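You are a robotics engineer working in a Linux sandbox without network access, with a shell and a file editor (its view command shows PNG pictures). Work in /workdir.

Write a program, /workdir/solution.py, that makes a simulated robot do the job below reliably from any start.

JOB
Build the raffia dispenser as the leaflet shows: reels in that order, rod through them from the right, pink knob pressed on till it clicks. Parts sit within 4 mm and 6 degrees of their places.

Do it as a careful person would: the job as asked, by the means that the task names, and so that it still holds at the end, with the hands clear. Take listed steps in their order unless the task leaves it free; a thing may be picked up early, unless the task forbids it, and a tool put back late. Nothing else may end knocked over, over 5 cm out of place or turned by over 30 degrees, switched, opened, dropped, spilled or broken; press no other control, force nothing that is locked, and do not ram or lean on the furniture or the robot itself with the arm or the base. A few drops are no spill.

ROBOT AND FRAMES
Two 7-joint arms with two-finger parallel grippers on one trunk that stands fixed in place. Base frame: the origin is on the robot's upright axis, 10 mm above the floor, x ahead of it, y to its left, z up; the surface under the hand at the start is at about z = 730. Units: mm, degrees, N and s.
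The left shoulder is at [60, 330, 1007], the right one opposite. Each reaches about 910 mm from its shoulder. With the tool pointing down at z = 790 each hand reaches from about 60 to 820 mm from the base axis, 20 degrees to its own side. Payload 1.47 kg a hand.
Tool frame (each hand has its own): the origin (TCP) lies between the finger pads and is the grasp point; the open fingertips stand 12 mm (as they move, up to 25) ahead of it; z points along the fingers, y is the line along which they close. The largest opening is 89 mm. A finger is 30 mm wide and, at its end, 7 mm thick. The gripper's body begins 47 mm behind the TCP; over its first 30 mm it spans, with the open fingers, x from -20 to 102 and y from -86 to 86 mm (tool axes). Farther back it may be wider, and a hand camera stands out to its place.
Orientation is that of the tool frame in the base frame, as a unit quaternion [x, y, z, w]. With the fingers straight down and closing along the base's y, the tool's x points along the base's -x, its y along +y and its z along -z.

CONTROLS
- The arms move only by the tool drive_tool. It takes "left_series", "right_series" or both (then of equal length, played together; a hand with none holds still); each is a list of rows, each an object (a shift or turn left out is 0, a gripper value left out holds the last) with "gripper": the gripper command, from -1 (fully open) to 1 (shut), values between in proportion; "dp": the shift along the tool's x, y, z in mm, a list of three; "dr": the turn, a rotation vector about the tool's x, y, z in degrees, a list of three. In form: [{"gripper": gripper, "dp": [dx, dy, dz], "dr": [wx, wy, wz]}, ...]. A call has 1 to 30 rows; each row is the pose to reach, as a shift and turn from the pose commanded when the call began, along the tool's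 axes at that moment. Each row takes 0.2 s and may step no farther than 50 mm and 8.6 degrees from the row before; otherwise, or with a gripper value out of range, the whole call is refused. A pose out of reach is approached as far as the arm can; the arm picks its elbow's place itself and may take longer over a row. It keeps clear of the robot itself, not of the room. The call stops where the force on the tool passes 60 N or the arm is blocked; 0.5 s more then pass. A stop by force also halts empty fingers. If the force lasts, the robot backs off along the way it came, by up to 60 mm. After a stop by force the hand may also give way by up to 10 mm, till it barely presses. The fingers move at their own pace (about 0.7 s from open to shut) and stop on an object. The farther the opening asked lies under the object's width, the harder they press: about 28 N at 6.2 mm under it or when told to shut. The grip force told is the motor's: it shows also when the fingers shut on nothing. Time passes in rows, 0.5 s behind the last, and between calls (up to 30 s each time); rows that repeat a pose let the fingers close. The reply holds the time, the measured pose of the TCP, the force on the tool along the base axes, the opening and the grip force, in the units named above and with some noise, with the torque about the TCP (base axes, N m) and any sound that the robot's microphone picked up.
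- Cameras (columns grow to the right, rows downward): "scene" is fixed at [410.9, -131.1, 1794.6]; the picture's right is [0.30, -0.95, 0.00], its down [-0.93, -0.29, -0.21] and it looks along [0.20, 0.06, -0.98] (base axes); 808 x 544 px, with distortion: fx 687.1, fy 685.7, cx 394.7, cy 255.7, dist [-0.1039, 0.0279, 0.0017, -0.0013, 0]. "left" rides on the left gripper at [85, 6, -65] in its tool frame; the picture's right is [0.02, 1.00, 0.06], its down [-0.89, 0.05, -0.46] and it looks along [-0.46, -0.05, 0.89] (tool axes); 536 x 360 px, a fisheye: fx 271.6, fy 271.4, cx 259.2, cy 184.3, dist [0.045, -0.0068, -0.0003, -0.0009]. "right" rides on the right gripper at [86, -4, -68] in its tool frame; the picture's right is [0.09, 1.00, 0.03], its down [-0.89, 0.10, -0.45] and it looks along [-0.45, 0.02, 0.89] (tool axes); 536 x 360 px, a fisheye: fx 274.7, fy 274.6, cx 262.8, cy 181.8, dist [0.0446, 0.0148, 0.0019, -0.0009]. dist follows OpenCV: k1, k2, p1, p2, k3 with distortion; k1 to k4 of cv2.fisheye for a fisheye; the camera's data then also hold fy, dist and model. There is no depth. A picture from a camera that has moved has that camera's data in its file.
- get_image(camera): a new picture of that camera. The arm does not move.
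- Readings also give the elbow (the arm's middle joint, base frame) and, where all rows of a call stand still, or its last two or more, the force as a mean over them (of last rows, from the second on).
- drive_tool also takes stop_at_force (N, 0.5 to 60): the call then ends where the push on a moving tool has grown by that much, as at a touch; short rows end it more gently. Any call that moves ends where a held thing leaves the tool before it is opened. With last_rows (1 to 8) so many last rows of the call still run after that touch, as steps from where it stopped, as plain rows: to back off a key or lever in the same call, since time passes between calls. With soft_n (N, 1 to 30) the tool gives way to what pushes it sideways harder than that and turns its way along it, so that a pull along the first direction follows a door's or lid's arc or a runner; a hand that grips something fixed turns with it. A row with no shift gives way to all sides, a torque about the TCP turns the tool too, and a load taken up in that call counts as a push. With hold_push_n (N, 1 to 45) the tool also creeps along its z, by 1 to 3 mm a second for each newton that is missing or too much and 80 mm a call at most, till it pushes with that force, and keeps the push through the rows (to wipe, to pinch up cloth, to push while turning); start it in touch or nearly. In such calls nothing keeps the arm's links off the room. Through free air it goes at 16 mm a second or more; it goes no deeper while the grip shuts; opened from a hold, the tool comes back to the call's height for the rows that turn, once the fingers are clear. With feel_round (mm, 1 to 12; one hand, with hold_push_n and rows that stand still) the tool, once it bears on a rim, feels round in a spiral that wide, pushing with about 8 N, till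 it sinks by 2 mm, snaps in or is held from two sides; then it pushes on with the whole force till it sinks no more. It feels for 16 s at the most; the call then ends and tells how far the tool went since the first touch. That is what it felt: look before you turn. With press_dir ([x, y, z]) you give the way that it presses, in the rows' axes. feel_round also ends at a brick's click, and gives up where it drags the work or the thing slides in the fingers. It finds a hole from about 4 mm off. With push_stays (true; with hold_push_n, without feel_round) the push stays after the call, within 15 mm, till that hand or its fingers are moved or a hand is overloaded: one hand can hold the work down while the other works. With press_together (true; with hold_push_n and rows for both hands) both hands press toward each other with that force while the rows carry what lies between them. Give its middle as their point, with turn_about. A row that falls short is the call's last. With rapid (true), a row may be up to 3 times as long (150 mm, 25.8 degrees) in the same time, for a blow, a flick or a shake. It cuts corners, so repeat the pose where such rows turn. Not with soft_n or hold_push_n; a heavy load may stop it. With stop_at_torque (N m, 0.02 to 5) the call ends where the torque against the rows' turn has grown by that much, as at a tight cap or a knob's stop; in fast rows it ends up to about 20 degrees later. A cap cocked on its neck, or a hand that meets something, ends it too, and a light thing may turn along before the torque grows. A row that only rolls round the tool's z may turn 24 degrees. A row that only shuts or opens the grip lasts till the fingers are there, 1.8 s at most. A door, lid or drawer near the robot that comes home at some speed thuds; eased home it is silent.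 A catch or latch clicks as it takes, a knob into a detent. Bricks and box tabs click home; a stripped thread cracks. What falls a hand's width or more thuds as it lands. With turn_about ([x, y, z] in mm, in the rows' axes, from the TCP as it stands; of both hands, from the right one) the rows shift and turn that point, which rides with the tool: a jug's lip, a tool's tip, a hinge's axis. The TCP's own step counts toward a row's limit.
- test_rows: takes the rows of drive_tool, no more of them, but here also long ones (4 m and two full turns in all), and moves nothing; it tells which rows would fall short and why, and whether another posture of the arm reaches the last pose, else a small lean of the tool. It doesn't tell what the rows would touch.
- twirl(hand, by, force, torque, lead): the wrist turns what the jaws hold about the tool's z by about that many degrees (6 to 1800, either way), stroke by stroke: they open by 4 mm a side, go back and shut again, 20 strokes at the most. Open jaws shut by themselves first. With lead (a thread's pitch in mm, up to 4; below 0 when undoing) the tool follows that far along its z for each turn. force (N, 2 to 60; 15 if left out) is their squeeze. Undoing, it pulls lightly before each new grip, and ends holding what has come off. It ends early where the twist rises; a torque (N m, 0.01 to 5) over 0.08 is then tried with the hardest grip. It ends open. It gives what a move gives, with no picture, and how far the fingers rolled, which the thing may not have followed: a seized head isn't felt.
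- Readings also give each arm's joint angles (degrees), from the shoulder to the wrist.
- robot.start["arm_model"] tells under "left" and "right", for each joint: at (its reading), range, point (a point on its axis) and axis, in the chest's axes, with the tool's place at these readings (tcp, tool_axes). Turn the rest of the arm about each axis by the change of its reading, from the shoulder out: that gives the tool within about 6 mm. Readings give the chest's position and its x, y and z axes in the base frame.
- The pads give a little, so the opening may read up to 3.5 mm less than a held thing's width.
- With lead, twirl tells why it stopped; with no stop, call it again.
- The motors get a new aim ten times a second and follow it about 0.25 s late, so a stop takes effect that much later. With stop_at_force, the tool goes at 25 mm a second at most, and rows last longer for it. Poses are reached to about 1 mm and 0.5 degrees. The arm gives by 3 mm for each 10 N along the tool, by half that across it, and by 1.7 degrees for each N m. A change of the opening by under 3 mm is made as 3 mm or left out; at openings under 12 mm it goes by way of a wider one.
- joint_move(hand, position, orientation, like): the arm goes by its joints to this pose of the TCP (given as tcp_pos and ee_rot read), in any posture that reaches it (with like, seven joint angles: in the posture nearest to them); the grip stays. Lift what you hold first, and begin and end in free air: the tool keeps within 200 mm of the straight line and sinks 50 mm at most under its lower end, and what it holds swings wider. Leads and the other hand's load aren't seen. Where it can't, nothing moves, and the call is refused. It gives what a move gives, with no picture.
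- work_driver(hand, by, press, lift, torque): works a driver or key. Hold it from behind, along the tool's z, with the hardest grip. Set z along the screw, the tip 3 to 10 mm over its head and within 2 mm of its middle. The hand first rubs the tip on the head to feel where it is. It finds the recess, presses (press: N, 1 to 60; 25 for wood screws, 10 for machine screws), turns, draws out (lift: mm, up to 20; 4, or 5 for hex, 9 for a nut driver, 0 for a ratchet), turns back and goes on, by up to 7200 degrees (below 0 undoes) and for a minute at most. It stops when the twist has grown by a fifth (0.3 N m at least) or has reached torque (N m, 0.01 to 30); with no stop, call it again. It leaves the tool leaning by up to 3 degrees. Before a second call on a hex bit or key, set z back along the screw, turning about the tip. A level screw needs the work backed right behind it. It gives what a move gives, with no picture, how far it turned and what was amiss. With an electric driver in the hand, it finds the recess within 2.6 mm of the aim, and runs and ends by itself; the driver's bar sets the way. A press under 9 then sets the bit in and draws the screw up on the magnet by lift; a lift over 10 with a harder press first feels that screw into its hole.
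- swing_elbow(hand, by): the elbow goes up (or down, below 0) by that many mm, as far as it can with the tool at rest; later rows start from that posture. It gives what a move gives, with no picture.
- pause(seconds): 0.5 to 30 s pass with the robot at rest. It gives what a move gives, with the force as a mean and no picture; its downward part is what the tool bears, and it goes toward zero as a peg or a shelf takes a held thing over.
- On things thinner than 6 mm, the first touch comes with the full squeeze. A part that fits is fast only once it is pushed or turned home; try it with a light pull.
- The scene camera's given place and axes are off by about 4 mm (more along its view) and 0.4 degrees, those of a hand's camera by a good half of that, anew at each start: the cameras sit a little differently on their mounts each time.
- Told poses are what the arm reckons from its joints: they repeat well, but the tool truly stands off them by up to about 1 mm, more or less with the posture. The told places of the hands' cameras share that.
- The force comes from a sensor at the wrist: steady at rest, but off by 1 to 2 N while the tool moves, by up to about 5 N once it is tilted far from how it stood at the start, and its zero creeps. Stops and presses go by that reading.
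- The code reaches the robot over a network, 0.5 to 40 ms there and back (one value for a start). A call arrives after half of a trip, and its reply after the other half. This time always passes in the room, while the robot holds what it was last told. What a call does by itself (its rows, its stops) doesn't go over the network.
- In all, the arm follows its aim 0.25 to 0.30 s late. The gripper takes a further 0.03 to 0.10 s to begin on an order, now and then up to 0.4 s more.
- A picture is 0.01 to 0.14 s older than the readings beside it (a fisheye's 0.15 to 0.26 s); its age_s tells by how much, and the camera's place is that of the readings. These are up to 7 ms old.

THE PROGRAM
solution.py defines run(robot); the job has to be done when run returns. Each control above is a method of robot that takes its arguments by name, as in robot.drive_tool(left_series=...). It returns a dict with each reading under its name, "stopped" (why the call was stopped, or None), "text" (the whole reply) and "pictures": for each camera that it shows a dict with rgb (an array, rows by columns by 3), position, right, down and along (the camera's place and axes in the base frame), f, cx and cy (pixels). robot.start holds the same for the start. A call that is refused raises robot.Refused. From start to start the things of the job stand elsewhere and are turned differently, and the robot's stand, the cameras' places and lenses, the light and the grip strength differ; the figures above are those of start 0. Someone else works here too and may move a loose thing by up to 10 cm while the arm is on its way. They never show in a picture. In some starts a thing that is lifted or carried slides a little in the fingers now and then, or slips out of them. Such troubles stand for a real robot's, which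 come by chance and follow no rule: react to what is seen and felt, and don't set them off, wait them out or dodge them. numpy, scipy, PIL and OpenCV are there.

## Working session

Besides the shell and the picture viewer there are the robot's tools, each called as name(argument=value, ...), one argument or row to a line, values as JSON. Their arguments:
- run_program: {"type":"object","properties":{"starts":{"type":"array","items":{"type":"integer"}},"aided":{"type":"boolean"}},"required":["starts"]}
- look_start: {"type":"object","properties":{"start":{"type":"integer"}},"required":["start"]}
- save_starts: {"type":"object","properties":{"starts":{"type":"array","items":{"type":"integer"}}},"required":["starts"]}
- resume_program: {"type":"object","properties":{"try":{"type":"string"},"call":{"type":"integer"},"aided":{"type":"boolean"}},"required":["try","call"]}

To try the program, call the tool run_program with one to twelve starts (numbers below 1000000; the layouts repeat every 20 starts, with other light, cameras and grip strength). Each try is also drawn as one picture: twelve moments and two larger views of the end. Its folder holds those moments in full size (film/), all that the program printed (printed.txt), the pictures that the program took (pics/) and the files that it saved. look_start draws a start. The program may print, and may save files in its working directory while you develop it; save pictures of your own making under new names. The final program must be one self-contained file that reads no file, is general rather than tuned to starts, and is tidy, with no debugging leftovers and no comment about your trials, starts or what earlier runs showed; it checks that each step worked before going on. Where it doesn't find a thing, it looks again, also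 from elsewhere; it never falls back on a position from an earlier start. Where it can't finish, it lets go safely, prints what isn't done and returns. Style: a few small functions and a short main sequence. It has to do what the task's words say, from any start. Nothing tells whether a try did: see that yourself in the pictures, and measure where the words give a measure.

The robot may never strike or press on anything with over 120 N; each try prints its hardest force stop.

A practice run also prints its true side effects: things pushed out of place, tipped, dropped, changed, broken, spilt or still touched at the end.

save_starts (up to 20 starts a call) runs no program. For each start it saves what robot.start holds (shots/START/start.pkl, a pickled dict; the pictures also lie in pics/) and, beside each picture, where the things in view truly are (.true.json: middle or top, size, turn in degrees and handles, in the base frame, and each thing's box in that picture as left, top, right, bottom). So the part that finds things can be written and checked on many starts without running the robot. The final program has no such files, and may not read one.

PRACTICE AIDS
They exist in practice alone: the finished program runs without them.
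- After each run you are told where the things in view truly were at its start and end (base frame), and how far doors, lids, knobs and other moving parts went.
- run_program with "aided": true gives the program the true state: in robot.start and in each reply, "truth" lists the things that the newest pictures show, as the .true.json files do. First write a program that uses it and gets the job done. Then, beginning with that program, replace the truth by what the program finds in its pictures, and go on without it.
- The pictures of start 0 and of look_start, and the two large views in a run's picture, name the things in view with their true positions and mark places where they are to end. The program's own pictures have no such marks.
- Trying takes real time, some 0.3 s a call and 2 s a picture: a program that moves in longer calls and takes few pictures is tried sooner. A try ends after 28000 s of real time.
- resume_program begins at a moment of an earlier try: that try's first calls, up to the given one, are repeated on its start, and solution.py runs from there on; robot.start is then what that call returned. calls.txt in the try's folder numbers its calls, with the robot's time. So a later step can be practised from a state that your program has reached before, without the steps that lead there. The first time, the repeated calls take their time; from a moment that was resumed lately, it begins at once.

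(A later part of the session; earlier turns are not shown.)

```bash
cd /workdir; sed -n 420,790p dev/sol.py
```

```text
            if fit.support > 0.6:
                self.calibrated, self.mount = True, inv(fit.pose) @ view.camera
                view.camera = tool @ self.mount
        return view

    def look(self):
        self.note(self.robot.pause(seconds=1))
        return self.view(self.robot.get_image(camera=self.side)["pictures"][self.side])

    def look_from(self, goal, opening=89):
        self.move(goal, opening=opening)
        return self.look()

    def easy_yaw(self, point):
        way = point - self.shoulder
        return np.degrees(np.arctan2(way[1], way[0])) + WRIST_MIDDLES[self.side]

    def twist(self, pose):
        yaw = np.degrees(np.arctan2(-pose[1, 0] - pose[0, 1], pose[1, 1] - pose[0, 0]))
        return (yaw - self.easy_yaw(at(pose)) + 180) % 360 - 180

    def strain(self, pose):
        """How awkward the pose is: leaning, overstretching the arm and twisting the wrist all count."""
        way = apply(inv(pose), self.shoulder - 60 * Z) + 247 * Z
        stretch = np.hypot(norm(way[:2]) - 76, way[2])
        return 7.5 * (1 + pose[2, 2]) + (max(stretch - 625, 0) + max(abs(self.twist(pose)) - 155, 0)) / 5

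    def path(self, start, goal, step, turn_step=8):
        """Poses from start to goal that turn the way round that the wrist can follow."""
        yaws = [self.easy_yaw(at(pose)) + self.twist(pose) for pose in (start, goal)]
        ends = [np.r_[at(pose), angles(pose @ inv(facing(yaw))), yaw] for pose, yaw in zip((start, goal), yaws)]
        way = ends[1] - ends[0]
        count = int(max(min(norm(way[:3]) / step, 29), (norm(way[3:6]) + abs(way[6])) / turn_step)) + 1
        return [shift(*p[:3]) @ turn(p[3:6]) @ facing(p[6]) for p in np.linspace(*ends, count + 1)[1:]]

    def rows(self, poses):
        rows, last = [], np.zeros(3)
        for way in inv(self.aim) @ poses:
            last = min(angles(way), angles(way) - 360 * unit(angles(way)), key=lambda option: norm(option - last))
            rows.append({"dp": at(way).tolist(), "dr": last.tolist()})
        return rows

    def reaches(self, *goals):
        poses = [pose for start, goal in zip((self.aim, *goals), goals) for pose in self.path(start, goal, 999, 70)]
        try:
            return "every row is in reach" in self.robot.test_rows(**{self.side + "_series": self.rows(poses)})["text"]
        except self.robot.Refused:
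            return False

    def drive(self, goal, step=40, opening=None, **options):
        rows = self.rows(self.path(self.aim, goal, step))
        if opening is not None:
            rows[0]["gripper"] = max(1 - 2 * opening / 89, -1)
        reply = self.note(self.robot.drive_tool(**{self.side + "_series": rows}, **options))
        self.aim = self.pose if "commanded pose" in reply["text"] else goal
        if self.load and (self.opening < 3 or "left the tool" in reply["text"]):
            self.load, self.let_go_at = None, [at(self.pose)]
            raise Failure("the part slipped out of the fingers")
        return reply

    def move(self, goal, step=40, opening=None):
        stopped = any(self.drive(pose, step, opening)["stopped"] for pose in self.path(self.aim, goal, 999, 170))
        miss = inv(goal) @ self.pose
        if stopped or norm(at(miss)) > 4 or norm(angles(miss)) > 2:
            self.aim = self.pose
            raise Failure("the %s hand did not get where it should" % self.side)
        self.aim = goal @ shift(*at(miss) / 3) @ turn(angles(miss) / 3)

    def grip(self, opening):
        self.drive(self.aim, opening=opening)

    def unfold(self, goal):
        """Goes to the goal by the joints, into the posture that leaves the arm most room."""
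        posture = POSTURES[self.side] + [float(self.outward * self.twist(goal) - 15)]
        self.note(self.robot.joint_move(hand=self.side, position=at(goal).tolist(), like=posture,
                                        orientation=Rotation.from_matrix(goal[:3, :3]).as_quat().tolist()))
        self.aim = goal if alike(self.pose, goal) else self.pose

    def rise(self, height, step=40):
        if at(self.aim)[2] < height - 1:
            self.move(raised(self.aim, height), step)

    def feel(self, goal, force, step=3):
        """Goes toward the goal and a little past it, till something keeps resisting; gives the distance left."""
        way = unit(at(goal) - at(self.aim))
        while True:
            before = (at(goal) - at(self.pose)) @ way
            stopped = self.drive(shift(*2 * way) @ goal, step, stop_at_force=force)["stopped"]
            short = (at(goal) - at(self.pose)) @ way
            if not stopped or short < 1.5 or before - short < 1 or self.snapped:
                return short


# ---- the kit

Part = namedtuple("Part", "name colour y outline sure box rest station aside")
UPRIGHT = Part("upright", "pale", SLOT_Y, upright_outline, 0.66, ((-24, -5, -45), (24, 5, 31)), 32,
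               (10, 100, 0), (0, -45, 60))
REEL = Part("reel", None, 0, reel_outline, 0.5, ((-27, -13, -27), (27, 13, 27)), 14.3, (-30, 170, 0), (0, -25, 65))
ROD = Part("rod", "wooden", -4, rod_outline, 0.62, ((-11, -110, -11), (11, 110, 11)), 4.7, (-70, -230, -20), (0, 95, 100))
KNOB = Part("knob", "pink", 104.6, knob_outline, 0.52, ((-11, -12, -11), (11, 12, 11)), -0.4, (-125, 110, 60), (0, 35, 70))
WOODEN_FIXTURES = [*[block(45, y, 30, 15, 0.5) for y in (200, 275)], *[block(0, y, 22, 5, -6) for y in (-113, 113)],
                   *[block(50 * side, -59 * side, 5, 22, -6) for side in (-1, 1)],
                   *[block(-125, y, 27, 17, -1) for y in range(130, 371, 60)], block(-125, 72, 14, 10, -6),
                   *[block(-125, y, 12, 8, 2) for y in (-190, -310)]]
TROUGH = block(0, 0, 22, 79, 21.6)
BASE = [block(0, 0, 45, 108, 0), block(0, 0, 26, 79, 14.3), TROUGH]
FIXTURES = [block(0, 0, 999, 999, -24.4), block(-40, 0, 155, 420, -PLATE_THICKNESS), *BASE, *WOODEN_FIXTURES,
            *[block(x + 99, 0, 99, 999, top) for x, top in ((136, 15), (155, 60), (185, 120), (225, 250))]]
RACKED = [*[block(45, y, 24, 5, 63) for y in (200, 275)], *[block(-125, y, 25, 13, 41) for y in range(130, 371, 60)],
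          block(-125, -263, 11, 110, 16), block(-125, 72, 11, 12, 11)]


def padded(box, margin=1.5):
    return np.add(box, [[-margin], [margin]])


class Site:
    """The base's pose, the kit's size, the parts still in their racks and those fitted so far."""

    def __init__(self, pose, scale):
        self.pose, self.scale, self.racked, self.fitted = pose, scale, list(RACKED), []

    def place(self, x, y, z):
        return self.pose @ shift(*np.multiply((x, y, z), self.scale))

    def seat(self, part):
        return self.place(0, part.y, AXIS_HEIGHT) @ turn(180 * Z * (part is KNOB))

    def clear_spot(self, part, tipped=0 * Z):
        """The part's pose on an empty stretch of the board, standing or tipped over by the given turn."""
        y, lowest = 180 if tipped.any() else 280, apply(turn(tipped), cloud(part.box))[:, 2].min()
        return self.place(-40, y if part is KNOB else -y, 1.5 - PLATE_THICKNESS - lowest) @ turn(tipped)

    def height(self, z):
        return at(self.pose)[2] + z * self.scale

    def local(self, points):
        return apply(inv(self.pose), points) / self.scale

    def built(self):
        return [np.add(part.box, (0, part.y, AXIS_HEIGHT)) * (0.92, 1, 1) for part in self.fitted]

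    def depths(self, points):
        """For each point, obstacle and axis: how far inside the obstacle the point lies."""
        low, high = np.swapaxes(FIXTURES + self.racked + self.built(), 0, 1)
        points = self.local(points)[:, None]
        return np.minimum(points - low, high - points) * self.scale

    def board_colour(self, view):
        points = apply(self.place(-40, 0, -PLATE_THICKNESS), grid(130, 5, X, 2.9 * Y))
        return np.median(sample(view.rgb, view.pixels(points[view.shows(points)])[None])[0], 0)

    def follow(self, view, height_play=0.0):
        """Takes up any shift of the base; tells whether the base was seen."""
        outline, freedom = partial(base_outline, self.fitted), (1, 1, height_play, 0, 0, 0.3)
        fit = refine([view], outline, self.pose, self.scale, freedom)
        if fit.support <= 0.55:
            poses = [self.pose @ turn(yaw * Z) for yaw in range(-6, 7)]
            fit = match(view, outline, poses, grid(45, 1.25, X, Y), self.scale, freedom)
        print("follow", at(inv(self.pose) @ fit.pose), angles(inv(self.pose) @ fit.pose)[2].round(2), round(fit.support, 2))
        if fit.support > 0.55:
            self.pose = fit.pose
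        return fit.support > 0.55


def survey(hand, rough):
    """Measures the base from several sides, which also gives the kit's size and the camera's aim; None if they differ."""
    hand.unfold(rough @ shift(-30, 0, 230) @ facing(0, 10))
    views = [hand.look(), hand.look_from(rough @ shift(10, 0, 110) @ facing(0))]
    fits = [spot_base(view) for view in views]
    if None in fits:
        return None
    system = np.vstack([np.c_[np.eye(3), (at(view.camera) - at(fit.pose)) / fit.scale] for view, fit in zip(views, fits)])
    *middle, scale = np.linalg.lstsq(system, np.concatenate([at(view.camera) for view in views]), rcond=None)[0]
    if norm(middle - at(fits[-1].pose)) > 50:
        return None
    pose = shift(*middle) @ turn(angles(fits[-1].pose))
    views += [hand.look_from(pose @ shift(30, y, 92) @ facing(0)) for y in (-82, 82)]
    fit = refine(views, partial(base_outline, ()), pose, scale, (5, 5, 5, 0, 0, 2, 3, 0.3, 0.3, 0.3))
    print("site", at(fit.pose), angles(fit.pose), fit.scale, fit.support)
    if fit.support < 0.72:
        return None
    hand.mount = inv(views[0].tool) @ views[0].camera
    return Site(fit.pose, fit.scale)


def find_site(right, left):
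    spots = (shift(x, y, 1040) @ facing(0, 10) for x, y in ((500, -200), (380, -330), (380, -80), (560, -120)))
    for attempt, fit in enumerate(map(spot_base, chain([right.first_view], map(right.look_from, spots)))):
        if fit:
            left.unfold(shift(320, at(fit.pose)[1] + 600, 1060) @ facing(45))
            site = survey(right, fit.pose @ shift(y=8 * attempt * (-1) ** attempt))
            if site:
                return site
    raise Failure("the base is nowhere to be seen")


def paper_colour(view, pixel):
    around = sample(view.rgb, (pixel + grid(36, 2, (1, 0), (0, 1)))[None])[0]
    return np.median(around[around.sum(1) >= np.percentile(around.sum(1), 70)], 0)


def colour_rows(view, site):
    """For each green patch behind the board, the best way to read it as one of five reels in a row, with its misfit."""
    smooth = cv2.GaussianBlur(view.rgb, (0, 0), 1)
    for green in (patch.mean(0) for patch in patches(colour_mask(view, site.board_colour(view), "green"), 12)):
        if site.local(view.ground(green, site.height(0)))[0, 0] > 125:
            pitches = grid(12, 0.5, (1, 0), (0, 0.5)) + (18, 0)
            spots = green - pitches[:, None] * np.arange(-4, 5)[:, None]
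            inks = np.log((sample(smooth, spots) + 5) / (paper_colour(view, green) + 5))
            for order in permutations(INKS):
                first = 4 - order.index("green")
                errors = (inks[:, first:first + 5] - [INKS[name] for name in order]).reshape(-1, 15)
                yield norm(errors - 0.7 * errors.mean(1, keepdims=True), axis=1).min(), order


def read_leaflet(hand, site):
    """The reels' colours from left to right."""
    readings = []
    for y, doubt in (-40, 0.22), (50, 0.28), (-130, 0.5):
        readings += colour_rows(hand.look_from(site.place(0, y, 190) @ facing(0, 30)), site)
        print("leaflet", [(round(float(m), 2), "".join(c[0] for c in o)) for m, o in sorted(readings)[:5]])
        if readings and min(readings)[0] < doubt:
            return min(readings)[1]
    raise Failure("the order of the reels could not be read from the leaflet")


def sightings(view, site, part, others, height):
    """The places near the hand where the part's colour shows outside the other things, the plainest first."""
    board, length = site.board_colour(view), np.ptp(part.box, axis=0).max()
    mask, bright = colour_mask(view, board, part.colour), view.rgb[..., 1] > 1.1 * board[1]
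    if mask.any():
        eye = site.local(at(view.camera))
        points = site.local(view.ground(np.argwhere(mask)[:, ::-1], site.height(-PLATE_THICKNESS)))
        near = (abs(points[:, :2] + (32, 0)) < (168, 440 if others else 650)).all(1) & (norm(points - eye, axis=1) < 460)
        mask[mask] = np.all([near] + [~hidden(eye, points, padded(box, 4)) for box in others], 0)
    for patch in sorted(patches(mask, 25), key=lambda patch: -(bright[patch[:, 1], patch[:, 0]] + 0.01).sum()):
        pose, extent, width = footprint(view, patch, site.height(height))
        if extent > min(0.4 * length, 20) and width > 5:
            for offset in (0, 0.5, -0.5) if extent > 1.5 * length else (0,):
                yield apply(pose, offset * (extent - length) * Y)


def find_in_rack(hand, site, part):
    """Yields the part's pose if it stands in its rack, square to the base."""
    x, y, yaw = part.station
    hand.unfold(site.place(x, y, 190) @ facing(yaw))
    view, freedom = hand.look(), (3, 3, 0.5, 0, 0, 3)
    others = BASE + site.built() + [box for box in site.racked if abs(box[1, 2] - part.rest - part.box[1][2]) > 1]
    fits = [match(view, part.outline, [shift(*place) @ turn(angles(site.pose))], grid(24, 1.5, X, Y), site.scale, freedom)
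            for place in sightings(view, site, part, others, part.rest)]
    for fit in sorted(fits, key=lambda fit: -fit.support * view.shows(apply(fit.pose, cloud(part.box))).mean())[:2]:
        print("  spot", part.name, site.local(at(fit.pose)), round(fit.support, 2))
        if fit.support > 0.3:
            grips = straight_grips(site, part)
            poses = [fit.pose @ shift(*part.aside) @ turn(-lean * Y) @ grip for grip in grips for lean in (0, 6, 12)]
            close = hand.look_from(min(poses, key=hand.strain), span(part, grips[0]) + 24)
            fit = match(close, part.outline, [fit.pose], grid(12, 1, X, Y), site.scale, freedom)
            print("close", part.name, site.local(at(fit.pose)), angles(inv(site.pose) @ fit.pose), round(fit.support, 2))
            if fit.support > part.sure:
                yield fit.pose


def overhead(hand, site, place, height, twist):
    """A pose from which the hand's camera looks down on the place."""
    axis, yaw = unit(np.cross(place - hand.shoulder, Z)), hand.easy_yaw(place) + twist * hand.outward
    poses = [shift(*place[:2], site.height(0)) @ turn(lean * axis) @ facing(yaw)
             @ shift(30, 0, -height / np.cos(np.radians(lean))) for lean in range(0, 41, 5)]
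    return min(poses, key=partial(effort, hand, site, 89))


def attitudes(part):
    """Turns that cover the ways in which the part may have come to lie."""
    tilts, step = {"upright": ([(0, 0), (0, 90), (30, 0), (60, 0), *product((75, 90, 105), (-15, 0, 15)),
                                (120, 0), (90, -35), (90, 35), (90, -60), (90, 60)], 15),
                   "reel": ([(tilt, 0) for tilt in range(0, 91, 15)], 15),
                   "knob": ([(tilt, 0) for tilt in range(0, 91, 30)], 20),
                   "rod": ([(-2, 0), (8, 0)], 2)}[part.name]
    return [turn(yaw * Z) @ turn(roll * Y) @ turn(tilt * X) for tilt, roll in tilts for yaw in range(0, 360, step)]


def examine(views, site, part, rough):
    """Fits the part, lying in any way, to several views."""
    guesses, look_for = [], partial(search, views, part.outline, scale=site.scale)
    for view in views:
        view.obstacles += [(site.pose, box * site.scale) for box in site.built()]
    for height in -6, 10, 26, 42:
        poses = [shift(*rough[:2], site.height(height)) @ attitude for attitude in attitudes(part)]
        guesses += look_for(poses, grid(27, 3, X, Y))[:15]
    guesses = look_for(guesses, grid(4, 1, X, Y, 2 * Z))[:12]
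    if part is ROD:
        lines = [guess @ turn(flip * Z) for guess in guesses[:3] for flip in (0, 180)] + [site.seat(ROD) @ shift(y=-90)]
        guesses = [look_for([pose @ shift(y=y) for y in range(-90, 91, 2)], grid(1, 1, X, Y, Z))[0] for pose in lines]
    freedom = (5, 5, 5, 8, 8 * (part.name == "upright"), 8)
    fits = [refine(views, part.outline, pose, site.scale, freedom, (8, 6, 4, 3, 2, 2)) for pose in guesses]
    return max(fits, key=lambda fit: fit.support ** 3 * fit.count)


def find_astray(hand, site, part, stations, ignored):
    """Yields the part's pose if it lies near one of the stations."""
    others, examined = site.built() + ignored + WOODEN_FIXTURES if part.name in ("upright", "rod") else [], []
    for twist, station in product((-60, 90), stations):
        with suppress(hand.robot.Refused):
            hand.unfold(overhead(hand, site, station, 190, twist))
        view = hand.look()
        places = sightings(view, site, part, others, 8)
        for place in islice((place for place in places if all(norm(place - other) > 30 for other in examined)), 2):
            examined.append(place)
            poses = [overhead(hand, site, place, 140, side) for side in (-110, 110, 0)]
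            views = [hand.look_from(pose) for pose in poses if hand.reaches(pose)]
            fit = examine(views + [view] * (len(views) < 2), site, part, place)
            print("examined", part.name, site.local(place), site.local(at(fit.pose)), (inv(site.pose) @ fit.pose)[:3, 1:3].T.ravel(), round(fit.support, 2), len(views))
            if fit.support > part.sure:
                yield fit.pose


def find(hand, site, part):
    """Looks for the part where it last left the fingers, then in its rack, then all over the bench."""
    hand.move(raised(hand.aim, site.height(160)), opening=89)
    bench = [at(site.place(-40, y, 0)) for y in (120, 330, -110, -330)]
    for pose in chain(find_astray(hand, site, part, hand.let_go_at, site.racked), find_in_rack(hand, site, part),
                      find_astray(hand, site, part, bench, [])):
        if all(norm(at(pose) - at(site.seat(other))) > 8 for other in site.fitted if other.name == part.name):
            return pose
    raise Failure("it is nowhere to be seen", 3)


# ---- gripping

def span(part, grip):
    return np.ptp(part.box, axis=0) @ abs(grip[:3, 1])


def straight_grips(site, part):
    """Poses of the tool in the part's frame that take it from above as it stands in its rack or seat."""
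    if part.name == "upright":
        return [shift(z=15 * site.scale) @ facing(0, lean) @ shift(z=-15) for lean in range(-48, 49, 4)]
    if part.name == "reel":
        return [shift(y=-1.5) @ facing(-90, 0, tilt) @ shift(z=-11) for tilt in range(0, 22, 3)]
    if part is ROD:
        return [shift(y=-87.4 * site.scale - 17) @ facing(-90) @ shift(z=-14.5)]
    return [shift(y=12 * site.scale - 20) @ facing(90) @ shift(z=-20.5)]


def slanted_grips(site, part):
    """Grips by the rim that stay clear of one face, so that the part can be taken while it lies on that face."""
    grips, lines = [], [(-17, 0), (-7, 90), (-7, -90)] if part.name == "upright" else [(-3, 0)]
    for (z, roll), side, yaw in product(lines, (0, 30, -30, 45, -45, 60, -60, 75, -75, 90, -90), (-90, 90)):
        y = np.sign(side) * (part.box[1][1] * site.scale - 1 - 15 * np.cos(np.radians(side)))
        tip = shift(0, y, z) @ turn(roll * Y) @ facing(yaw, 0, side)
        grips.append(tip @ shift(z=-fingertip(span(part, tip) * site.scale)))
    return grips


def errands(site, part):
    """Where the part may be taken, and in which grips: to its seat, or to a clear spot for a better grip."""
    straight, slanted, low = straight_grips(site, part), slanted_grips(site, part), []
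    yield site.seat(part), straight
    if part.name == "upright":
        low = [shift(z=z) @ facing(0, lean) @ shift(z=-15) for z in (-3, -20) for lean in (-90, -60, -45, 45, 60, 90)]
        yield site.seat(part), slanted
    if part is not ROD:
        yield site.clear_spot(part), straight + slanted + low
        yield site.clear_spot(part, 90 * X), slanted
        yield site.clear_spot(part, -90 * X), slanted
    if low:
        yield site.clear_spot(part, -90 * Y), low


def symmetries(part):
```

```bash
cd /workdir; sed -n 790,1140p dev/sol.py
```

```text
def symmetries(part):
    rolls = [0] if part.name == "upright" else sorted(range(-174, 181, 6), key=abs)
    flips = (0, 180) if part.name in ("upright", "reel") else (0,)
    return np.array([turn(flip * Z) @ turn(roll * Y) for flip in flips for roll in rolls])


@cache
def gripper_points(opening):
    body = [((0, -25, -110), (102, 25, -47)), ((-50, -50, -260), (50, 50, -110))]
    return np.vstack([cloud(box, 4) for box in finger_boxes(opening, 4.5) + body])


def effort(hand, site, opening, tool):
    """The arm's strain in this pose, and much more if the gripper may graze something or has missed there before."""
    strain = hand.strain(tool)
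    if strain > 30 or tool[2, 2] > -0.3:
        return np.inf
    clash = (site.depths(apply(tool, gripper_points(opening))) * (3, 3, 1.5)).min(2).max()
    misses = sum(alike(tool, other) for other in hand.missed)
    return strain + np.interp(clash, (0, 2.4, 2.6, 9), (0, 2.4, 30, 40), right=np.inf) + 6 * misses


def plan_errand(hand, site, part, ends, grips, limit):
    """The easiest grip within the limit, with the part's pose at either end turned to suit it, or None."""
    poses = np.array(ends)[:, None] @ symmetries(part)
    tools = poses[:, :, None] @ grips
    costs = np.zeros(tools.shape[:3])
    for end, way, grip in np.ndindex(costs.shape):
        opening = round(span(part, grips[grip]) * site.scale)
        costs[end, way, grip] = effort(hand, site, opening, tools[end, way, grip]) + way / len(poses[0])
    while costs.min(1).sum(0).min() < limit:
        grip = costs.min(1).sum(0).argmin()
        ways, route = costs[:, :, grip].argmin(1), []
        for end, way in enumerate(ways):
            tool = tools[end, way, grip]
            route += [raised(tool, site.height(110)), tool, raised(tool, site.height(110))]
            if not hand.reaches(*route):
                costs[end, alike(tools[end], tool)] = np.inf
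                break
        else:
            print("plan", grip, ways, costs[[0, 1], ways, grip], [(round(np.degrees(np.arccos(-t[2, 2].clip(-1)))), round(hand.twist(t))) for t in route[1::3]])
            return grips[grip], *poses[[0, 1], ways]
    return None


def plan(hand, site, part, pose):
    for limit, (target, grips) in product((10, 30, 60), errands(site, part)):
        found = plan_errand(hand, site, part, (pose, target), grips, limit)
        if found:
            return found
    hand.let_go_at = []
    raise Failure("it lies where the fingers cannot get at it", 3)


class Load:
    """A part in the fingers. grip is the tool's pose in the part's frame; target is relative to the base."""

    def __init__(self, hand, site, part):
        self.hand, self.site, self.part = hand, site, part
        pose = find(hand, site, part)
        site.racked[:] = [box for box in site.racked if norm((box.mean(0) - site.local(at(pose)))[:2]) > 18]
        self.grip, pose, target = plan(hand, site, part, pose)
        self.target, self.for_seat = inv(site.pose) @ target, np.allclose(at(target), at(site.seat(part)))
        self.width, self.entry = span(part, self.grip) * site.scale, None
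        self.take(pose @ self.grip)
        view = hand.look()
        fit = refine([view], part.outline, view.tool @ inv(self.grip), site.scale, (1, 1, 1, 0.4, 0.4, 0.7), (6, 4, 3, 2, 2))
        self.seen = inv(view.tool) @ fit.pose
        print("gripped", part.name, at(self.grip @ self.seen), angles(self.grip @ self.seen), round(fit.support, 2))

    def take(self, tool):
        hand, above = self.hand, shift(*45 * unit(Z - tool[2, 1] * tool[:3, 1])) @ tool
        hand.let_go_at = [at(tool @ inv(self.grip))]
        hand.move(raised(above, at(hand.aim)[2]), opening=self.width + 11)
        hand.move(above, 20)
        hand.drive(tool, 5, stop_at_force=7)
        if norm(at(hand.pose) - at(tool)) < 5:
            hand.grip(0)
        if abs(hand.opening - self.width) > 4:
            hand.missed.append(tool)
            raise Failure("the fingers missed the " + self.part.name)
        hand.load = self

    def goal(self, offset=(0, 0, 0)):
        return self.site.pose @ shift(*offset) @ self.target @ self.grip

    def still_to_go(self, way):
        """The distance to the goal if the part is in line with it, else infinity."""
        rest = (at(self.goal()) - at(self.hand.pose)) @ self.site.pose[:3, :3]
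        return rest @ way if norm(np.cross(rest, way)) < 15 and rest @ way > -5 else np.inf

    def carry(self, goal):
        """Takes the part to the goal, no higher than the things on the way ask for."""
        hand = self.hand
        points = apply(inv(self.grip), cloud(self.part.box, 7) * self.site.scale)
        points, height = np.vstack([points, gripper_points(round(self.width))]), max(at(goal)[2], at(hand.aim)[2])
        for pose in hand.path(hand.aim, goal, 15):
            depths = self.site.depths(apply(pose, points))
            height = max(height, at(pose)[2] + depths[depths[..., :2].min(2) > -6, 2].max() + 12)
        hand.rise(min(at(hand.aim)[2] + 18, height), 6)
        hand.rise(height, 20)
        hand.move(raised(goal, height), 25)
        if height > at(goal)[2] + 1:
            hand.move(goal, 20)

    def look(self):
        """A picture, from which any slide of the part in the fingers is taken into account."""
        view, part, scale = self.hand.look(), self.part, self.site.scale
        pose, snug, closing = view.tool @ self.seen, (0.3, 0.3, 0.3, 0.1, 0.1, 0.5), abs(self.grip[:3, 1])
        swung = [view.tool @ shift(z=15) @ turn(angle * Y) @ shift(z=-15) @ self.seen for angle in range(-15, 16, 3)]
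        fits = [refine([view], part.outline, pose, scale, snug),
                match(view, part.outline, [pose], grid(16, 0.5, Z) - 7 * Z, scale, snug),
                match(view, part.outline, swung, grid(16, 0.8, Z, 0.7 * view.tool[:3, 0]) - 7 * Z, scale,
                      (*2 - 1.7 * closing, *0.5 + closing))]
        choice = np.argmax([fit.support - 0.11 * rank for rank, fit in enumerate(fits)])
        print("held", part.name, choice, np.array([f.support for f in fits]), at(inv(pose) @ fits[choice].pose), angles(inv(pose) @ fits[choice].pose))
        if choice:
            self.seen, self.grip = inv(view.tool) @ fits[choice].pose, inv(fits[choice].pose) @ pose @ self.grip
        view.obstacles.append((view.tool @ self.seen, padded(part.box) * self.site.scale))
        return view

    def insert(self, way, clear, depth, force, nudges, slack=2.5):
        """Feeds the part home from clear mm away. Where it catches, it backs out and tries a little to the side."""
        self.entry, clear = self.goal(-clear * way), min(clear, self.still_to_go(way) + 3)
        for nudge in nudges:
            self.hand.move(self.goal(nudge - clear * way), 8)
            short = self.hand.feel(self.goal(nudge), force)
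            print("insert", self.part.name, nudge, round(short, 1))
            if short > slack:
                self.look()
                short = (at(self.goal()) - at(self.hand.pose)) @ self.site.pose[:3, :3] @ way
            if short <= slack or self.hand.snapped:
                return
            clear = max(depth, short) + 4
            self.hand.move(shift(*self.site.pose[:3, :3] @ way * (short - clear)) @ self.hand.aim, 5)
        raise Failure("the %s does not go home" % self.part.name)

    def release(self):
        self.hand.load, self.hand.let_go_at = None, [at(self.hand.pose @ inv(self.grip))]
        self.hand.grip(self.width + 14)

    def lay_down(self):
        if self.entry is not None:
            self.hand.move(self.entry, 5)
        if self.for_seat:
            self.target[:3, 3] = at(inv(self.site.pose) @ self.site.clear_spot(self.part))
        self.carry(self.goal(20 * Z))
        self.hand.feel(self.goal(), 3)
        self.release()
        self.hand.move(self.goal(40 * Z), 10)


def fetch(hand, site, part):
    """Picks the part up ready for its seat. One that has fallen over is first turned, by way of a clear spot."""
    for _ in range(4):
        load = Load(hand, site, part)
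        if load.for_seat:
            return load
        load.lay_down()
    raise Failure("the %s cannot be brought the right way up" % part.name)


# ---- the steps

def seated(view, site, part):
    """Tells whether the view shows the part in its seat. Rod and knob may still stand a little proud."""
    seat, play = site.seat(part), 6 if part in (ROD, KNOB) else 1
    view.obstacles += [(site.seat(other), padded(other.box) * site.scale) for other in site.fitted if other is not ROD]
    view.obstacles.append((site.pose, TROUGH * site.scale))
    fit = match(view, part.outline, [seat], grid(play, 0.5, Y), site.scale, (1, 1, 1, 1, 0, 1))
    print("check", part.name, at(inv(seat) @ fit.pose), angles(inv(seat) @ fit.pose), round(fit.support, 2))
    mask = colour_mask(view, site.board_colour(view), part.colour).astype(np.float32)
    top = view.pixels(apply(seat, grid(6, 2, 2 * X, Y) + 23 * Z))
    coloured = part.name != "reel" or sample(mask, top[None]).mean() > 0.3
    return coloured and fit.support > part.sure and norm(at(inv(seat) @ fit.pose)) < play + 2


def confirm(hand, site, part):
    """Tells whether the part is in its seat, if need be after a second look from elsewhere."""
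    hand.rise(site.height(130))
    if part not in (ROD, KNOB) and seated(hand.look(), site, part):
        return True
    view = hand.look_from(site.place(10, -95 if part is ROD else part.y, 130) @ facing(0))
    return site.follow(view) and seated(view, site, part)


def both_ways(*nudges):
    return [np.zeros(3)] + [sign * nudge for nudge in nudges for sign in (1, -1)]


def stand_upright(hand, site, part):
    load = fetch(hand, site, part)
    load.carry(load.goal(50 * Z))
    site.follow(load.look())
    load.insert(-Z, 40, 13, 10, both_ways(-1.2 * Y, 2 * X, -2.4 * Y, 4 * X, -3.8 * Y, -5.2 * Y), 7)
    load.release()


def lay_reel(hand, site, part):
    load = fetch(hand, site, part)
    load.carry(load.goal(76 * Z))
    site.follow(load.look())
    load.insert(-Z, 64, 17, 7, both_ways(-1.5 * Y, -3 * Y), 6)
    load.release()


def thread_rod(hand, site, part):
    load, clear = fetch(hand, site, part), 204 * site.scale
    if load.still_to_go(Y) > clear:
        load.carry(load.goal(10 * Z - (clear + 12) * Y))
        load.look()
    load.insert(Y, clear, 0, 4, both_ways(3.5 * Z, 7 * Z, 3 * X, 10.5 * Z, 14 * Z))
    load.release()


def drive_both(hands, ways, count):
    paths = [[shift(*way * (row + 1) / count) @ hand.aim for row in range(count)] for hand, way in zip(hands, ways)]
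    reply = hands[0].robot.drive_tool(**{hand.side + "_series": hand.rows(path) for hand, path in zip(hands, paths)})
    for hand, path in zip(hands, paths):
        hand.note(reply)
        hand.aim = hand.pose if reply["stopped"] else path[-1]


def press_together(hands, along, force):
    """Presses till the knob snaps on or the force is reached, steering so that the rod stays in place; eases off."""
    homes, reply = [at(hand.pose) - 0.5 * along for hand in hands], hands[0].robot.pause(seconds=0.5)
    for hand in hands:
        hand.note(reply)
        hand.aim = hand.pose
    for _ in range(60):
        if hands[1].snapped or max(norm(hand.force) for hand in hands) > force:
            break
        misses = [0.6 * (home - at(hand.pose)) for hand, home in zip(hands, homes)]
        drive_both(hands, [miss + ((misses[0] - miss) @ along - hand.outward) * along
                           for hand, miss in zip(hands, misses)], 1)
        print("press", np.array([hand.force @ along for hand in hands]), *[at(hand.pose) - home for hand, home in zip(hands, homes)])
    drive_both(hands, [at(hand.pose) - at(hand.aim) + 0.6 * hand.outward * along for hand in hands], 12)
    print("eased", np.array([hand.force @ along for hand in hands]), *[at(hand.pose) - home for hand, home in zip(hands, homes)])
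    for hand in hands:
        hand.aim = hand.pose


def touch_end(hand, site, y, force):
    """Brings the side of the shut fingers against the end of the axle, which is at y."""
    along = hand.outward * site.pose[:3, 1]
    end = shift(*15 * along) @ site.place(0, y, AXIS_HEIGHT)
    tool = min((end @ facing(-90, lean) @ shift(z=-15) for lean in range(0, 31, 5)), key=hand.strain)
    hand.move(shift(*(90 * Z + 16 * along)) @ tool, opening=0)
    hand.move(shift(*16 * along) @ tool, 15)
    short = hand.feel(tool, force, 2)
    print("touch", short)


def withdraw(right, left, site):
    for hand in right, left:
        hand.move(shift(*10 * hand.outward * site.pose[:3, 1]) @ hand.aim, 10)
        hand.rise(site.height(130))
    left.move(site.place(-100, 400, 220) @ facing(200))


def start_knob(right, left, site):
    """The left hand feeds the knob onto the rod, going by its own view of the base, while the right backs the rod."""
    right.move(site.place(0, -300, 140) @ facing(-90))
    load = fetch(left, copy(site), KNOB)
    if load.still_to_go(-Y) > 20:
        load.carry(load.goal(60 * Y))
        load.carry(load.goal(60 * Z - 10 * Y))
        load.site.follow(load.look(), height_play=1)
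        load.carry(load.goal(30 * Y))
    touch_end(right, site, HEAD_Y, 2)
    load.insert(-Y, 24, 16, 3, both_ways(2.5 * Z, 2.5 * X, 5 * Z), 6)
    press_together((right, left), site.pose[:3, 1], 10)
    load.release()
    withdraw(right, left, site)


def press_knob(right, left, site, part):
    """Starts the knob unless it is on the rod already, then pushes it with the shut fingers till it clicks."""
    if not (left.snapped or left.let_go_at and confirm(right, site, part)):
        start_knob(right, left, site)
    if not left.snapped and confirm(right, site, part):
        touch_end(right, site, HEAD_Y, 2)
        touch_end(left, site, part.y + 14, 3)
        press_together((right, left), site.pose[:3, 1], 50)
        withdraw(right, left, site)


def park(hand, site):
    hand.unfold(site.place(-120, 175 + 225 * hand.outward, 240) @ facing(30 + 30 * hand.outward))


def recover(hand, site):
    """Lets go safely and takes the hand out of the way."""
    hand.note(hand.robot.pause(seconds=0.5))
    hand.aim = hand.pose
    with suppress(Failure):
        if hand.load:
            hand.load.lay_down()
    hand.load = None
    if hand.holding:
        hand.grip(hand.opening + 14)
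    with suppress(Failure):
        hand.rise(site.height(170), 15)
    with suppress(hand.robot.Refused):
        park(hand, site)


def fit_part(step, hands, site, part):
    """Does the step, over again if need be, till the part is seen in its seat."""
    patience = 7
    while patience > 0:
        trouble = Failure("it does not sit home")
        try:
            step(*hands, site, part)
        except (Failure, hands[0].robot.Refused) as failure:
            print("RETRY", part.name, failure)
            trouble = failure
            for hand in reversed(hands):
                recover(hand, site)
        if confirm(hands[0], site, part) and (part is not KNOB or hands[-1].snapped):
            site.fitted.append(part)
            hands[0].let_go_at = []
            return
        patience -= getattr(trouble, "weight", 1)
    raise Failure("the %s %s could not be fitted (%s)" % (part.colour, part.name, trouble))


def steps(right, left, order):
    for y in -SLOT_Y, SLOT_Y:
        yield stand_upright, [right], UPRIGHT._replace(y=y)
    for bay, colour in enumerate(order):
        yield lay_reel, [right], REEL._replace(colour=colour, y=(2 - bay) * BAY_PITCH)
    yield thread_rod, [right], ROD
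    yield press_knob, [right, left], KNOB


def run(robot):
    right, left = Hand(robot, "right"), Hand(robot, "left")
    missing = ["upright"] * 2 + ["reel"] * len(INKS) + ["rod", "knob"]
    try:
        site = find_site(right, left)
        for step, hands, part in steps(right, left, read_leaflet(right, site)):
            robot.keep(str(len(site.fitted)), right, left, site)
            fit_part(step, hands, site, part)
            missing.remove(part.name)
        right.rise(site.height(220))
    except (Failure, robot.Refused) as failure:
        print("Not finished: %s. Still to be fitted: %s." % (failure, ", ".join(missing) or "nothing"))
```

```bash
cd /workdir; cat dev/drop_wrapper.py; cat dev/wrap.py; cat dev/odd.sh dev/lg.sh dev/pp.py; ls runs | tail -30
```

```text
import sys,os,pickle,traceback,time; sys.path.insert(0,'/workdir/dev')
import sol
from sol import *
from wrap import Log,restore
KINDS=KINDS_; STOP=STOP_; TIMES=TIMES_; RESUME='RESUME_'
class Dropper:
    """practice only: lets each part fall at random moments"""
    def __init__(s,r):
        s._r=r; s.start=r.start; s.Refused=r.Refused; s.rng=np.random.default_rng(); s.due=[]; s.hand=None
    def __getattr__(s,n): return getattr(s._r,n)
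    def drive_tool(s,**k):
        h=s.hand; key=h and h.side+'_series'
        if s.due and h.load and list(k)[0]==key and len([x for x in k if 'series' in x])==1:
            rows=k[key]
            if s.due[0]<len(rows):
                n=int(s.due.pop(0)); rows=[dict(rows[min(i,len(rows)-1)]) for i in range(min(n+4,27))]; n=min(n,len(rows)-2)
                rows[n]['gripper']=1-2*(h.opening+12)/89; rows[-1]['gripper']=1-2*(h.opening+30)/89
                r=dict(s._r.drive_tool(**{key:rows+[rows[-1]]*3})); r['text']+='\nleft the tool; commanded pose'; return r
            s.due[0]-=len(rows)
        return s._r.drive_tool(**k)
def run(robot):
    D=Dropper(robot); robot=Log(D); out=sys.stdout; sys.stdout=open('out.txt','w',buffering=1); fit=sol.fit_part; astray=sol.find; ex=sol.examine
    def fit_part(step,hands,site,part):
        if len(site.fitted)>=STOP: raise Failure('(stop)')
        D.hand=hands[-1]; D.due=list(D.rng.uniform(2,{'rod':24,'knob':34}.get(part.name,20),TIMES) if TIMES else [36,16,6]) if part.name in KINDS else []
        fit(step,hands,site,part)
    def find(*a):
        try: return astray(*a)
        except Failure as e:
            if 'nowhere' in str(e): raise SystemError(e)
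            raise
    def examine(views,site,part,rough):
        f=ex(views,site,part,rough); T=[t for t in robot.last.get('truth',[]) if part.name in t['name'] and (part.name!='reel' or part.colour in t['name'])]
        c=at(f.pose@shift(z=-6.3*(part.name=='upright')))
        if T: t=min(T,key=lambda t:norm(t['centre']-c)); print('truth',site.local(t['centre']).round(),'tilt',t['tilt'],'err',(c-t['centre']).round(1))
        return f
    sol.fit_part=fit_part; sol.find=find; sol.examine=examine
    try:
        if RESUME:
            R,L,site=restore(robot,'/workdir/runs/'+RESUME)
            for step,hands,part in list(steps(R,L,list(INKS)))[len(site.fitted):]:
                robot.keep(str(len(site.fitted)),R,L,site); fit_part(step,hands,site,part)
            print('snapped',L.snapped,file=out)
        else: sol.run(robot)
    except (Failure,SystemError) as e: print('FAIL',e,file=out)
    except Exception: print(traceback.format_exc()[-400:],file=out)
    finally: robot.save(); sys.stdout.close(); sys.stdout=out
    print(*[l for l in open('out.txt') if l.startswith(("RETRY","Not fin")) and ('slipped' not in l or not KINDS)],end='')
import numpy as np, pickle, time
np.set_printoptions(precision=2,suppress=True,linewidth=200)
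KNOWN=('clock','left_','right_','chest','left joints','right joints','taken')
class Log:
    def __init__(s,robot):
        s._r=robot; s.start=robot.start; s.Refused=robot.Refused; s.n=0; s.log=[('start',{},robot.start)]; s.last=robot.start
    def __getattr__(s,name):
        f=getattr(s._r,name)
        def g(**k):
            try: r=f(**k)
            except s.Refused as e:
                print('  REFUSED',name,e); s.log.append((name,k,str(e))); raise
            s.n+=1; s.log.append((name,k,r)); s.last=r
            if name=='test_rows':
                if 'every row' not in r['text']: print('  test',r['text'][:150])
                return r
            if name=='get_image': print(f'  #{s.n} pic {k["camera"]}'); return r
            if name=='pause' and 'heard' not in r['text'] and 'sound' not in r['text']: return r
            hs=[h for h in('left','right') if h+'_series' in k or k.get('hand')==h or name=='pause']
            ex=' | '.join(l for l in r['text'].split('\n') if not l.startswith(KNOWN))
            print(f'  #{s.n} {name[:5]} t{r.get("clock")}',*[f"{h[0]} {r[h+'_tcp_pos']} F{r[h+'_force']} o{r[h+'_opening']} g{r[h+'_gripper_force']} j{[round(v) for v in r[h+'_joint angles']]}".replace(', ',',') for h in hs if h+'_force' in r],ex)
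            return r
        return g
    def save(s): pickle.dump(s.log,open('log.pkl','wb'))
    def keep(s,name,R,L,site):
        print('KEEP',name,s.n); pickle.dump((R.mount,R.told_mount,R.shoulder,L.mount,L.told_mount,L.shoulder,site),open(name+'.pkl','wb'))
def restore(robot,path):
    import sol
    d=pickle.load(open(path,'rb')); hs=[]
    for side,(m,t,sh) in ('right',d[:3]),('left',d[3:6]):
        h=sol.Hand.__new__(sol.Hand); h.robot=robot; h.side=side; h.snapped=False; h.calibrated=True; h.load=None; h.let_go_at=[]; h.missed=[]; h.outward=1 if side=='left' else -1
        h.note(robot.pause(seconds=.5)); h.aim=h.pose; h.mount,h.told_mount,h.shoulder=m,t,sh; hs.append(h)
    site=d[6]; site.fitted=[{'rod':sol.ROD}.get(p.name,p) for p in site.fitted]
    return hs[0],hs[1],site
#!/bin/bash
# odd.sh RUN START... : only the unusual lines
r=$1; shift; for k in $@; do echo == $k; /workdir/dev/lg.sh $r $k 900 | awk '/insert/{if($NF>4.5||$0!~/\[0\. 0\. 0\.\]/)print; next} /held/{if($4!=0)print; next} /plan/{if(e)print; e=0; next} /examined/{e=1} /RETRY|examined|test|REFUSED|truth/{print}' | sed -E 's/(upright|reel) //; s/the part slipped out of the fingers//; s/examined \[[^]]*\]/ex/' | cut -c1-100; done
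#!/bin/bash
# lg.sh RUN START [n]: non-call lines with the number of the last call
awk '/^  #/{n=$1; next} /^(calib|site|leaflet|  spot|press|eased|follow)/{next} {gsub(/ +/," "); gsub(/right hand would fall short: row [0-9]+|left hand would fall short: row [0-9]+| at its end \(1 is at the shoulder\)/,""); print n,substr($0,1,120)}' /workdir/runs/$(printf %03d $1)_start$2/out.txt | head -${3:-200}
from rl import *
a=sys.argv[1].split('.'); r=Run(int(a[0]),*a[1:]); k=float(sys.argv[2]); ims=[]
for i in map(int,sys.argv[3:]):
    i=min(r.pics(),key=lambda j:abs(j-i))
    im=list(r.log[i][2]['pictures'].values())[0]['rgb']
    im=cv2.resize((255*(np.array(im)/255.)**.75).astype(np.uint8),None,fx=k,fy=k,interpolation=cv2.INTER_CUBIC); cv2.putText(im,str(i),(3,14),0,.5,(255,255,0)); ims.append(im)
sheet(ims,W=1620)
016_start70
016_start71
017_start80
017_start82
017_start94
018_start104
018_start94
018_start96
018_start97
019_start15
020_start0
021_start0
022_start101
022_start103
022_start104
022_start106
022_start108
022_start112
022_start113
022_start94
022_start96
022_start97
023_start120
023_start62
023_start63
023_start71
024_start121
024_start127
024_start130
024_start139
```

```bash
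cd /workdir; awk '/#17[0-9] /{p=1} p' runs/024_start127/out.txt | head -90 | cut -c1-260; ls runs/024_start127 runs/024_start127/film
```

```text
  #171 drive t263.4 r [434.4,-43.1,898.1] F[-0.1,0.1,-0.3] o88.8 g0.0 j[-40,48,91,119,-51,72,-101] 
  #173 pic right
  #175 drive t268.4 r [460.3,-56.2,898.4] F[-0.1,-0.1,0.0] o88.8 g0.1 j[-36,26,76,118,-30,59,-9] 
  #176 drive t271.8 r [485.9,-68.0,897.9] F[0.1,-0.3,-0.2] o88.8 g0.0 j[-19,16,54,116,-16,55,88] 
  #178 pic right
  #180 drive t276.8 r [477.2,-19.0,898.5] F[0.1,0.4,-0.3] o88.8 g0.1 j[-24,32,70,110,-34,63,-5] 
  #182 pic right
truth [-44. 157.  -2.] tilt 180 err [-0.2 -0.3 -0.9]
examined reel [-60.69 180.99   8.  ] [-44.39 157.08  -3.11] [ 0.    0.03  1.    0.7   0.71 -0.02] 0.57 3
plan 16 [35  0] [2.46 2.2 ] [(44, 56), (45, 79)]
  #185 drive t294.4 r [485.3,-79.2,898.9] F[-0.4,0.4,-0.9] o62.8 g0.1 j[-55,71,88,114,-31,62,-73] 
  #186 drive t296.0 r [485.5,-80.2,814.2] F[-0.1,0.3,-0.6] o62.8 g0.0 j[-52,75,78,116,-36,55,-77] 
  #187 drive t298.2 r [485.6,-79.5,785.7] F[-0.9,0.5,0.6] o62.8 g0.1 j[-51,76,74,115,-38,53,-78] stopped in row 8 (right hand): the force on the tool changed by as much as was asked; the commanded pose now lies on the row's line, as far along as the tool got
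RETRY reel the fingers missed the reel
  #189 drive t301.8 r [485.6,-80.6,922.5] F[-0.3,0.3,-0.5] o62.8 g0.0 j[-55,69,90,114,-29,64,-73] 
  #190 joint t303.6 r [405.3,-268.8,989.9] F[-0.2,0.3,0.0] o62.8 g0.1 j[-83,68,123,131,-51,97,-122] 
  #192 pic right
check reel [-1.55  1.79 -0.37] [-0.2   0.   -0.26] 0.39
  #193 drive t306.8 r [532.2,-162.8,883.1] F[-0.3,0.0,-0.3] o88.8 g0.1 j[-50,62,92,112,-63,82,-119] 
  #195 pic right
follow [0.19 0.02 0.  ] -0.0 0.83
check reel [-0.62 -0.01 -0.12] [ 0.12  0.   -0.19] 0.5
  #196 drive t309.1 r [531.7,-162.7,912.9] F[0.0,0.4,-0.5] o88.8 g0.1 j[-50,61,95,110,-61,85,-120] 
  #197 joint t311.1 r [463.4,-43.3,948.3] F[-0.2,-0.1,0.0] o88.8 g0.1 j[-38,36,88,111,-38,72,-59] 
  #199 pic right
  #201 drive t314.7 r [435.4,-43.0,898.4] F[0.0,0.3,0.3] o88.8 g0.1 j[-39,48,91,119,-51,72,-101] 
  #203 pic right
  #205 drive t319.7 r [461.6,-55.9,898.0] F[-0.3,0.3,-0.1] o88.8 g0.0 j[-35,26,76,118,-30,59,-9] 
  #206 drive t323.1 r [487.0,-67.9,898.4] F[-0.2,-0.1,-0.1] o88.8 g0.0 j[-18,16,53,116,-16,55,88] 
  #208 pic right
  #210 drive t328.1 r [478.1,-18.8,897.9] F[-0.1,0.1,-0.1] o88.8 g0.2 j[-24,33,71,110,-35,63,-4] 
  #212 pic right
truth [-44. 157.  -2.] tilt 180 err [-0.2 -0.4 -0.7]
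examined reel [-59.51 181.12   8.  ] [-44.57 156.91  -2.96] [ 0.    0.03  1.    0.7   0.71 -0.02] 0.56 3
plan 21 [27  0] [1.61 3.75] [(29, -100), (60, -101)]
  #215 drive t345.5 r [487.1,-73.3,898.0] F[0.2,0.2,0.0] o62.8 g0.0 j[-26,32,55,103,0,71,67] 
  #216 drive t347.1 r [486.5,-73.6,815.4] F[0.4,0.0,0.2] o62.8 g0.0 j[-22,40,50,107,-5,61,67] 
  #217 drive t349.4 r [485.8,-73.9,770.1] F[0.0,0.1,0.3] o62.8 g0.1 j[-20,44,46,108,-7,56,66] 
  #218 drive t351.0 r [485.8,-74.0,770.7] F[-0.1,0.0,0.3] o53.2 g26.7 j[-20,44,47,108,-7,55,66] 
  #220 pic right
gripped reel [-0.45 -0.07  0.06] [0.55 0.   0.72] 0.8
  #221 drive t354.0 r [485.9,-74.5,788.5] F[0.1,0.3,-0.5] o53.2 g26.0 j[-20,42,48,108,-6,57,66] 
  #222 drive t355.1 r [486.2,-74.2,836.2] F[0.2,0.2,-0.4] o53.2 g26.8 j[-23,38,52,106,-4,63,67] 
  #223 drive t359.1 r [482.4,-470.8,839.6] F[0.4,6.6,1.9] o53.2 g27.2 j[-13,19,20,131,-73,73,148] 
RETRY reel the right hand did not get where it should
  #225 drive t360.9 r [483.0,-472.7,841.6] F[0.6,11.4,4.7] o53.2 g26.7 j[-13,18,20,131,-73,73,148] 
  #226 drive t362.1 r [484.0,-472.5,802.8] F[0.0,12.7,11.2] o53.2 g26.7 j[-12,25,19,130,-76,73,153] 
  #227 drive t364.1 r [483.6,-472.0,803.9] F[-0.1,-0.4,0.0] o67.2 g0.1 j[-12,25,18,130,-76,73,153] 
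  #228 drive t366.3 r [481.3,-483.4,915.3] F[0.5,-0.3,-0.6] o67.2 g0.0 j[-14,8,19,131,-66,74,136] 
  #229 joint t372.2 r [405.5,-269.2,990.1] F[-0.1,0.1,-0.1] o67.2 g0.1 j[-92,57,124,133,-44,88,-129] 
  #231 pic right
check reel [0.56 0.59 0.26] [-0.14 -0.   -0.  ] 0.38
  #232 drive t375.4 r [532.0,-162.4,883.4] F[0.0,0.2,-0.2] o88.8 g0.1 j[-50,48,84,113,-52,71,-125] 
  #234 pic right
follow [ 31.66 -28.56   0.  ] -0.95 0.32
  #235 drive t380.7 r [531.3,-161.7,913.0] F[-0.1,0.1,0.4] o88.8 g0.1 j[-51,47,88,112,-49,74,-126] 
  #236 joint t382.8 r [464.2,-43.8,947.9] F[-0.1,0.2,0.0] o88.8 g0.1 j[-38,36,88,111,-38,72,-59] 
  #238 pic right
  #239 joint t388.0 r [506.0,-84.2,948.1] F[0.1,-0.1,0.1] o88.8 g0.2 j[-41,41,87,107,-42,75,87] 
  #241 pic right
  #242 joint t394.4 r [493.8,-57.1,941.2] F[0.1,-0.2,0.3] o88.8 g0.0 j[-36,39,84,107,-40,73,-119] 
  #244 pic right
  #245 joint t398.0 r [470.0,-79.1,948.1] F[-0.2,0.1,0.3] o88.8 g0.0 j[-46,36,92,114,-38,71,-58] 
  #247 pic right
  #248 joint t401.2 r [463.7,118.7,948.0] F[-0.4,-0.1,-0.1] o88.8 g0.2 j[1,55,79,80,-53,87,-58] 
  #250 pic right
  #251 joint t405.3 r [482.4,-297.7,948.2] F[-0.2,0.0,0.4] o88.8 g0.0 j[-87,44,106,125,-43,75,-52] 
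  #253 pic right
  #255 drive t408.7 r [446.4,-488.2,898.8] F[-0.4,0.3,0.1] o88.8 g0.0 j[-108,59,103,129,-59,80,-94] 
  #257 pic right
  #259 drive t413.7 r [449.4,-516.5,897.5] F[0.0,0.0,0.0] o88.8 g0.1 j[-114,36,97,129,-42,64,1] 
  #260 drive t417.1 r [452.4,-544.1,898.2] F[-0.3,0.2,0.1] o88.8 g0.0 j[-113,10,86,128,-12,52,86] 
  #262 pic right
  #264 drive t422.0 r [489.4,-512.4,898.2] F[0.0,-0.2,-0.1] o88.8 g0.0 j[-102,37,88,121,-42,64,2] 
  #266 pic right
truth [ -67. -276.   12.] tilt 90 err [-0.5 -0.4 -1.3]
examined reel [ -62.53 -305.      8.  ] [ -67.3  -276.3    10.93] [-0.1   0.99  0.    0.   -0.    1.  ] 0.67 3
plan 0 [0 0] [0. 0.] [(0, 87), (0, 40)]
  #269 drive t438.7 r [455.8,-489.1,897.8] F[-0.3,0.0,-0.1] o62.8 g0.2 j[-107,56,100,128,-56,77,-76] 
  #270 drive t440.1 r [455.5,-488.8,824.5] F[-0.1,0.2,0.4] o62.8 g0.1 j[-104,58,90,131,-65,69,-72] 
  #271 drive t442.7 r [456.5,-488.3,786.7] F[1.1,0.0,1.2] o62.8 g0.0 j[-101,59,83,132,-69,65,-71] stopped in row 9 (right hand): the force on the tool changed by as much as was asked; the commanded pose now lies on the row's line, as far along as the tool got
RETRY reel the fingers missed the reel
  #273 drive t446.3 r [455.4,-487.6,921.7] F[-0.1,0.1,0.1] o62.8 g0.1 j[-108,54,104,126,-53,79,-77] 
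  #274 joint t448.2 r [405.1,-268.5,989.6] F[-0.2,-0.1,0.1] o62.8 g0.1 j[-88,61,123,132,-47,92,-126] 
  #276 pic right
check reel [ 0.22 -0.71  0.29] [-0.32 -0.   -0.13] 0.32
  #277 drive t451.4 r [531.9,-161.8,883.7] F[-0.1,0.0,0.2] o88.8 g0.1 j[-50,54,88,113,-57,76,-122] 
  #279 pic right
follow [ 35.08 -28.77   0.  ] -2.58 0.33
  #280 drive t456.9 r [531.9,-162.8,912.0] F[-0.2,0.0,-0.1] o88.8 g0.0 j[-51,52,91,111,-54,78,-123] 
runs/024_start127:
0.pkl
1.pkl
2.pkl
calls.txt
film
film.png
log.pkl
out.txt
pics
printed.txt
solution.py

runs/024_start127/film:
00_0s.png
01_29s.png
02_46s.png
03_74s.png
04_128s.png
05_154s.png
06_190s.png
07_239s.png
08_308s.png
09_384s.png
10_459s.png
11_557s.png
```

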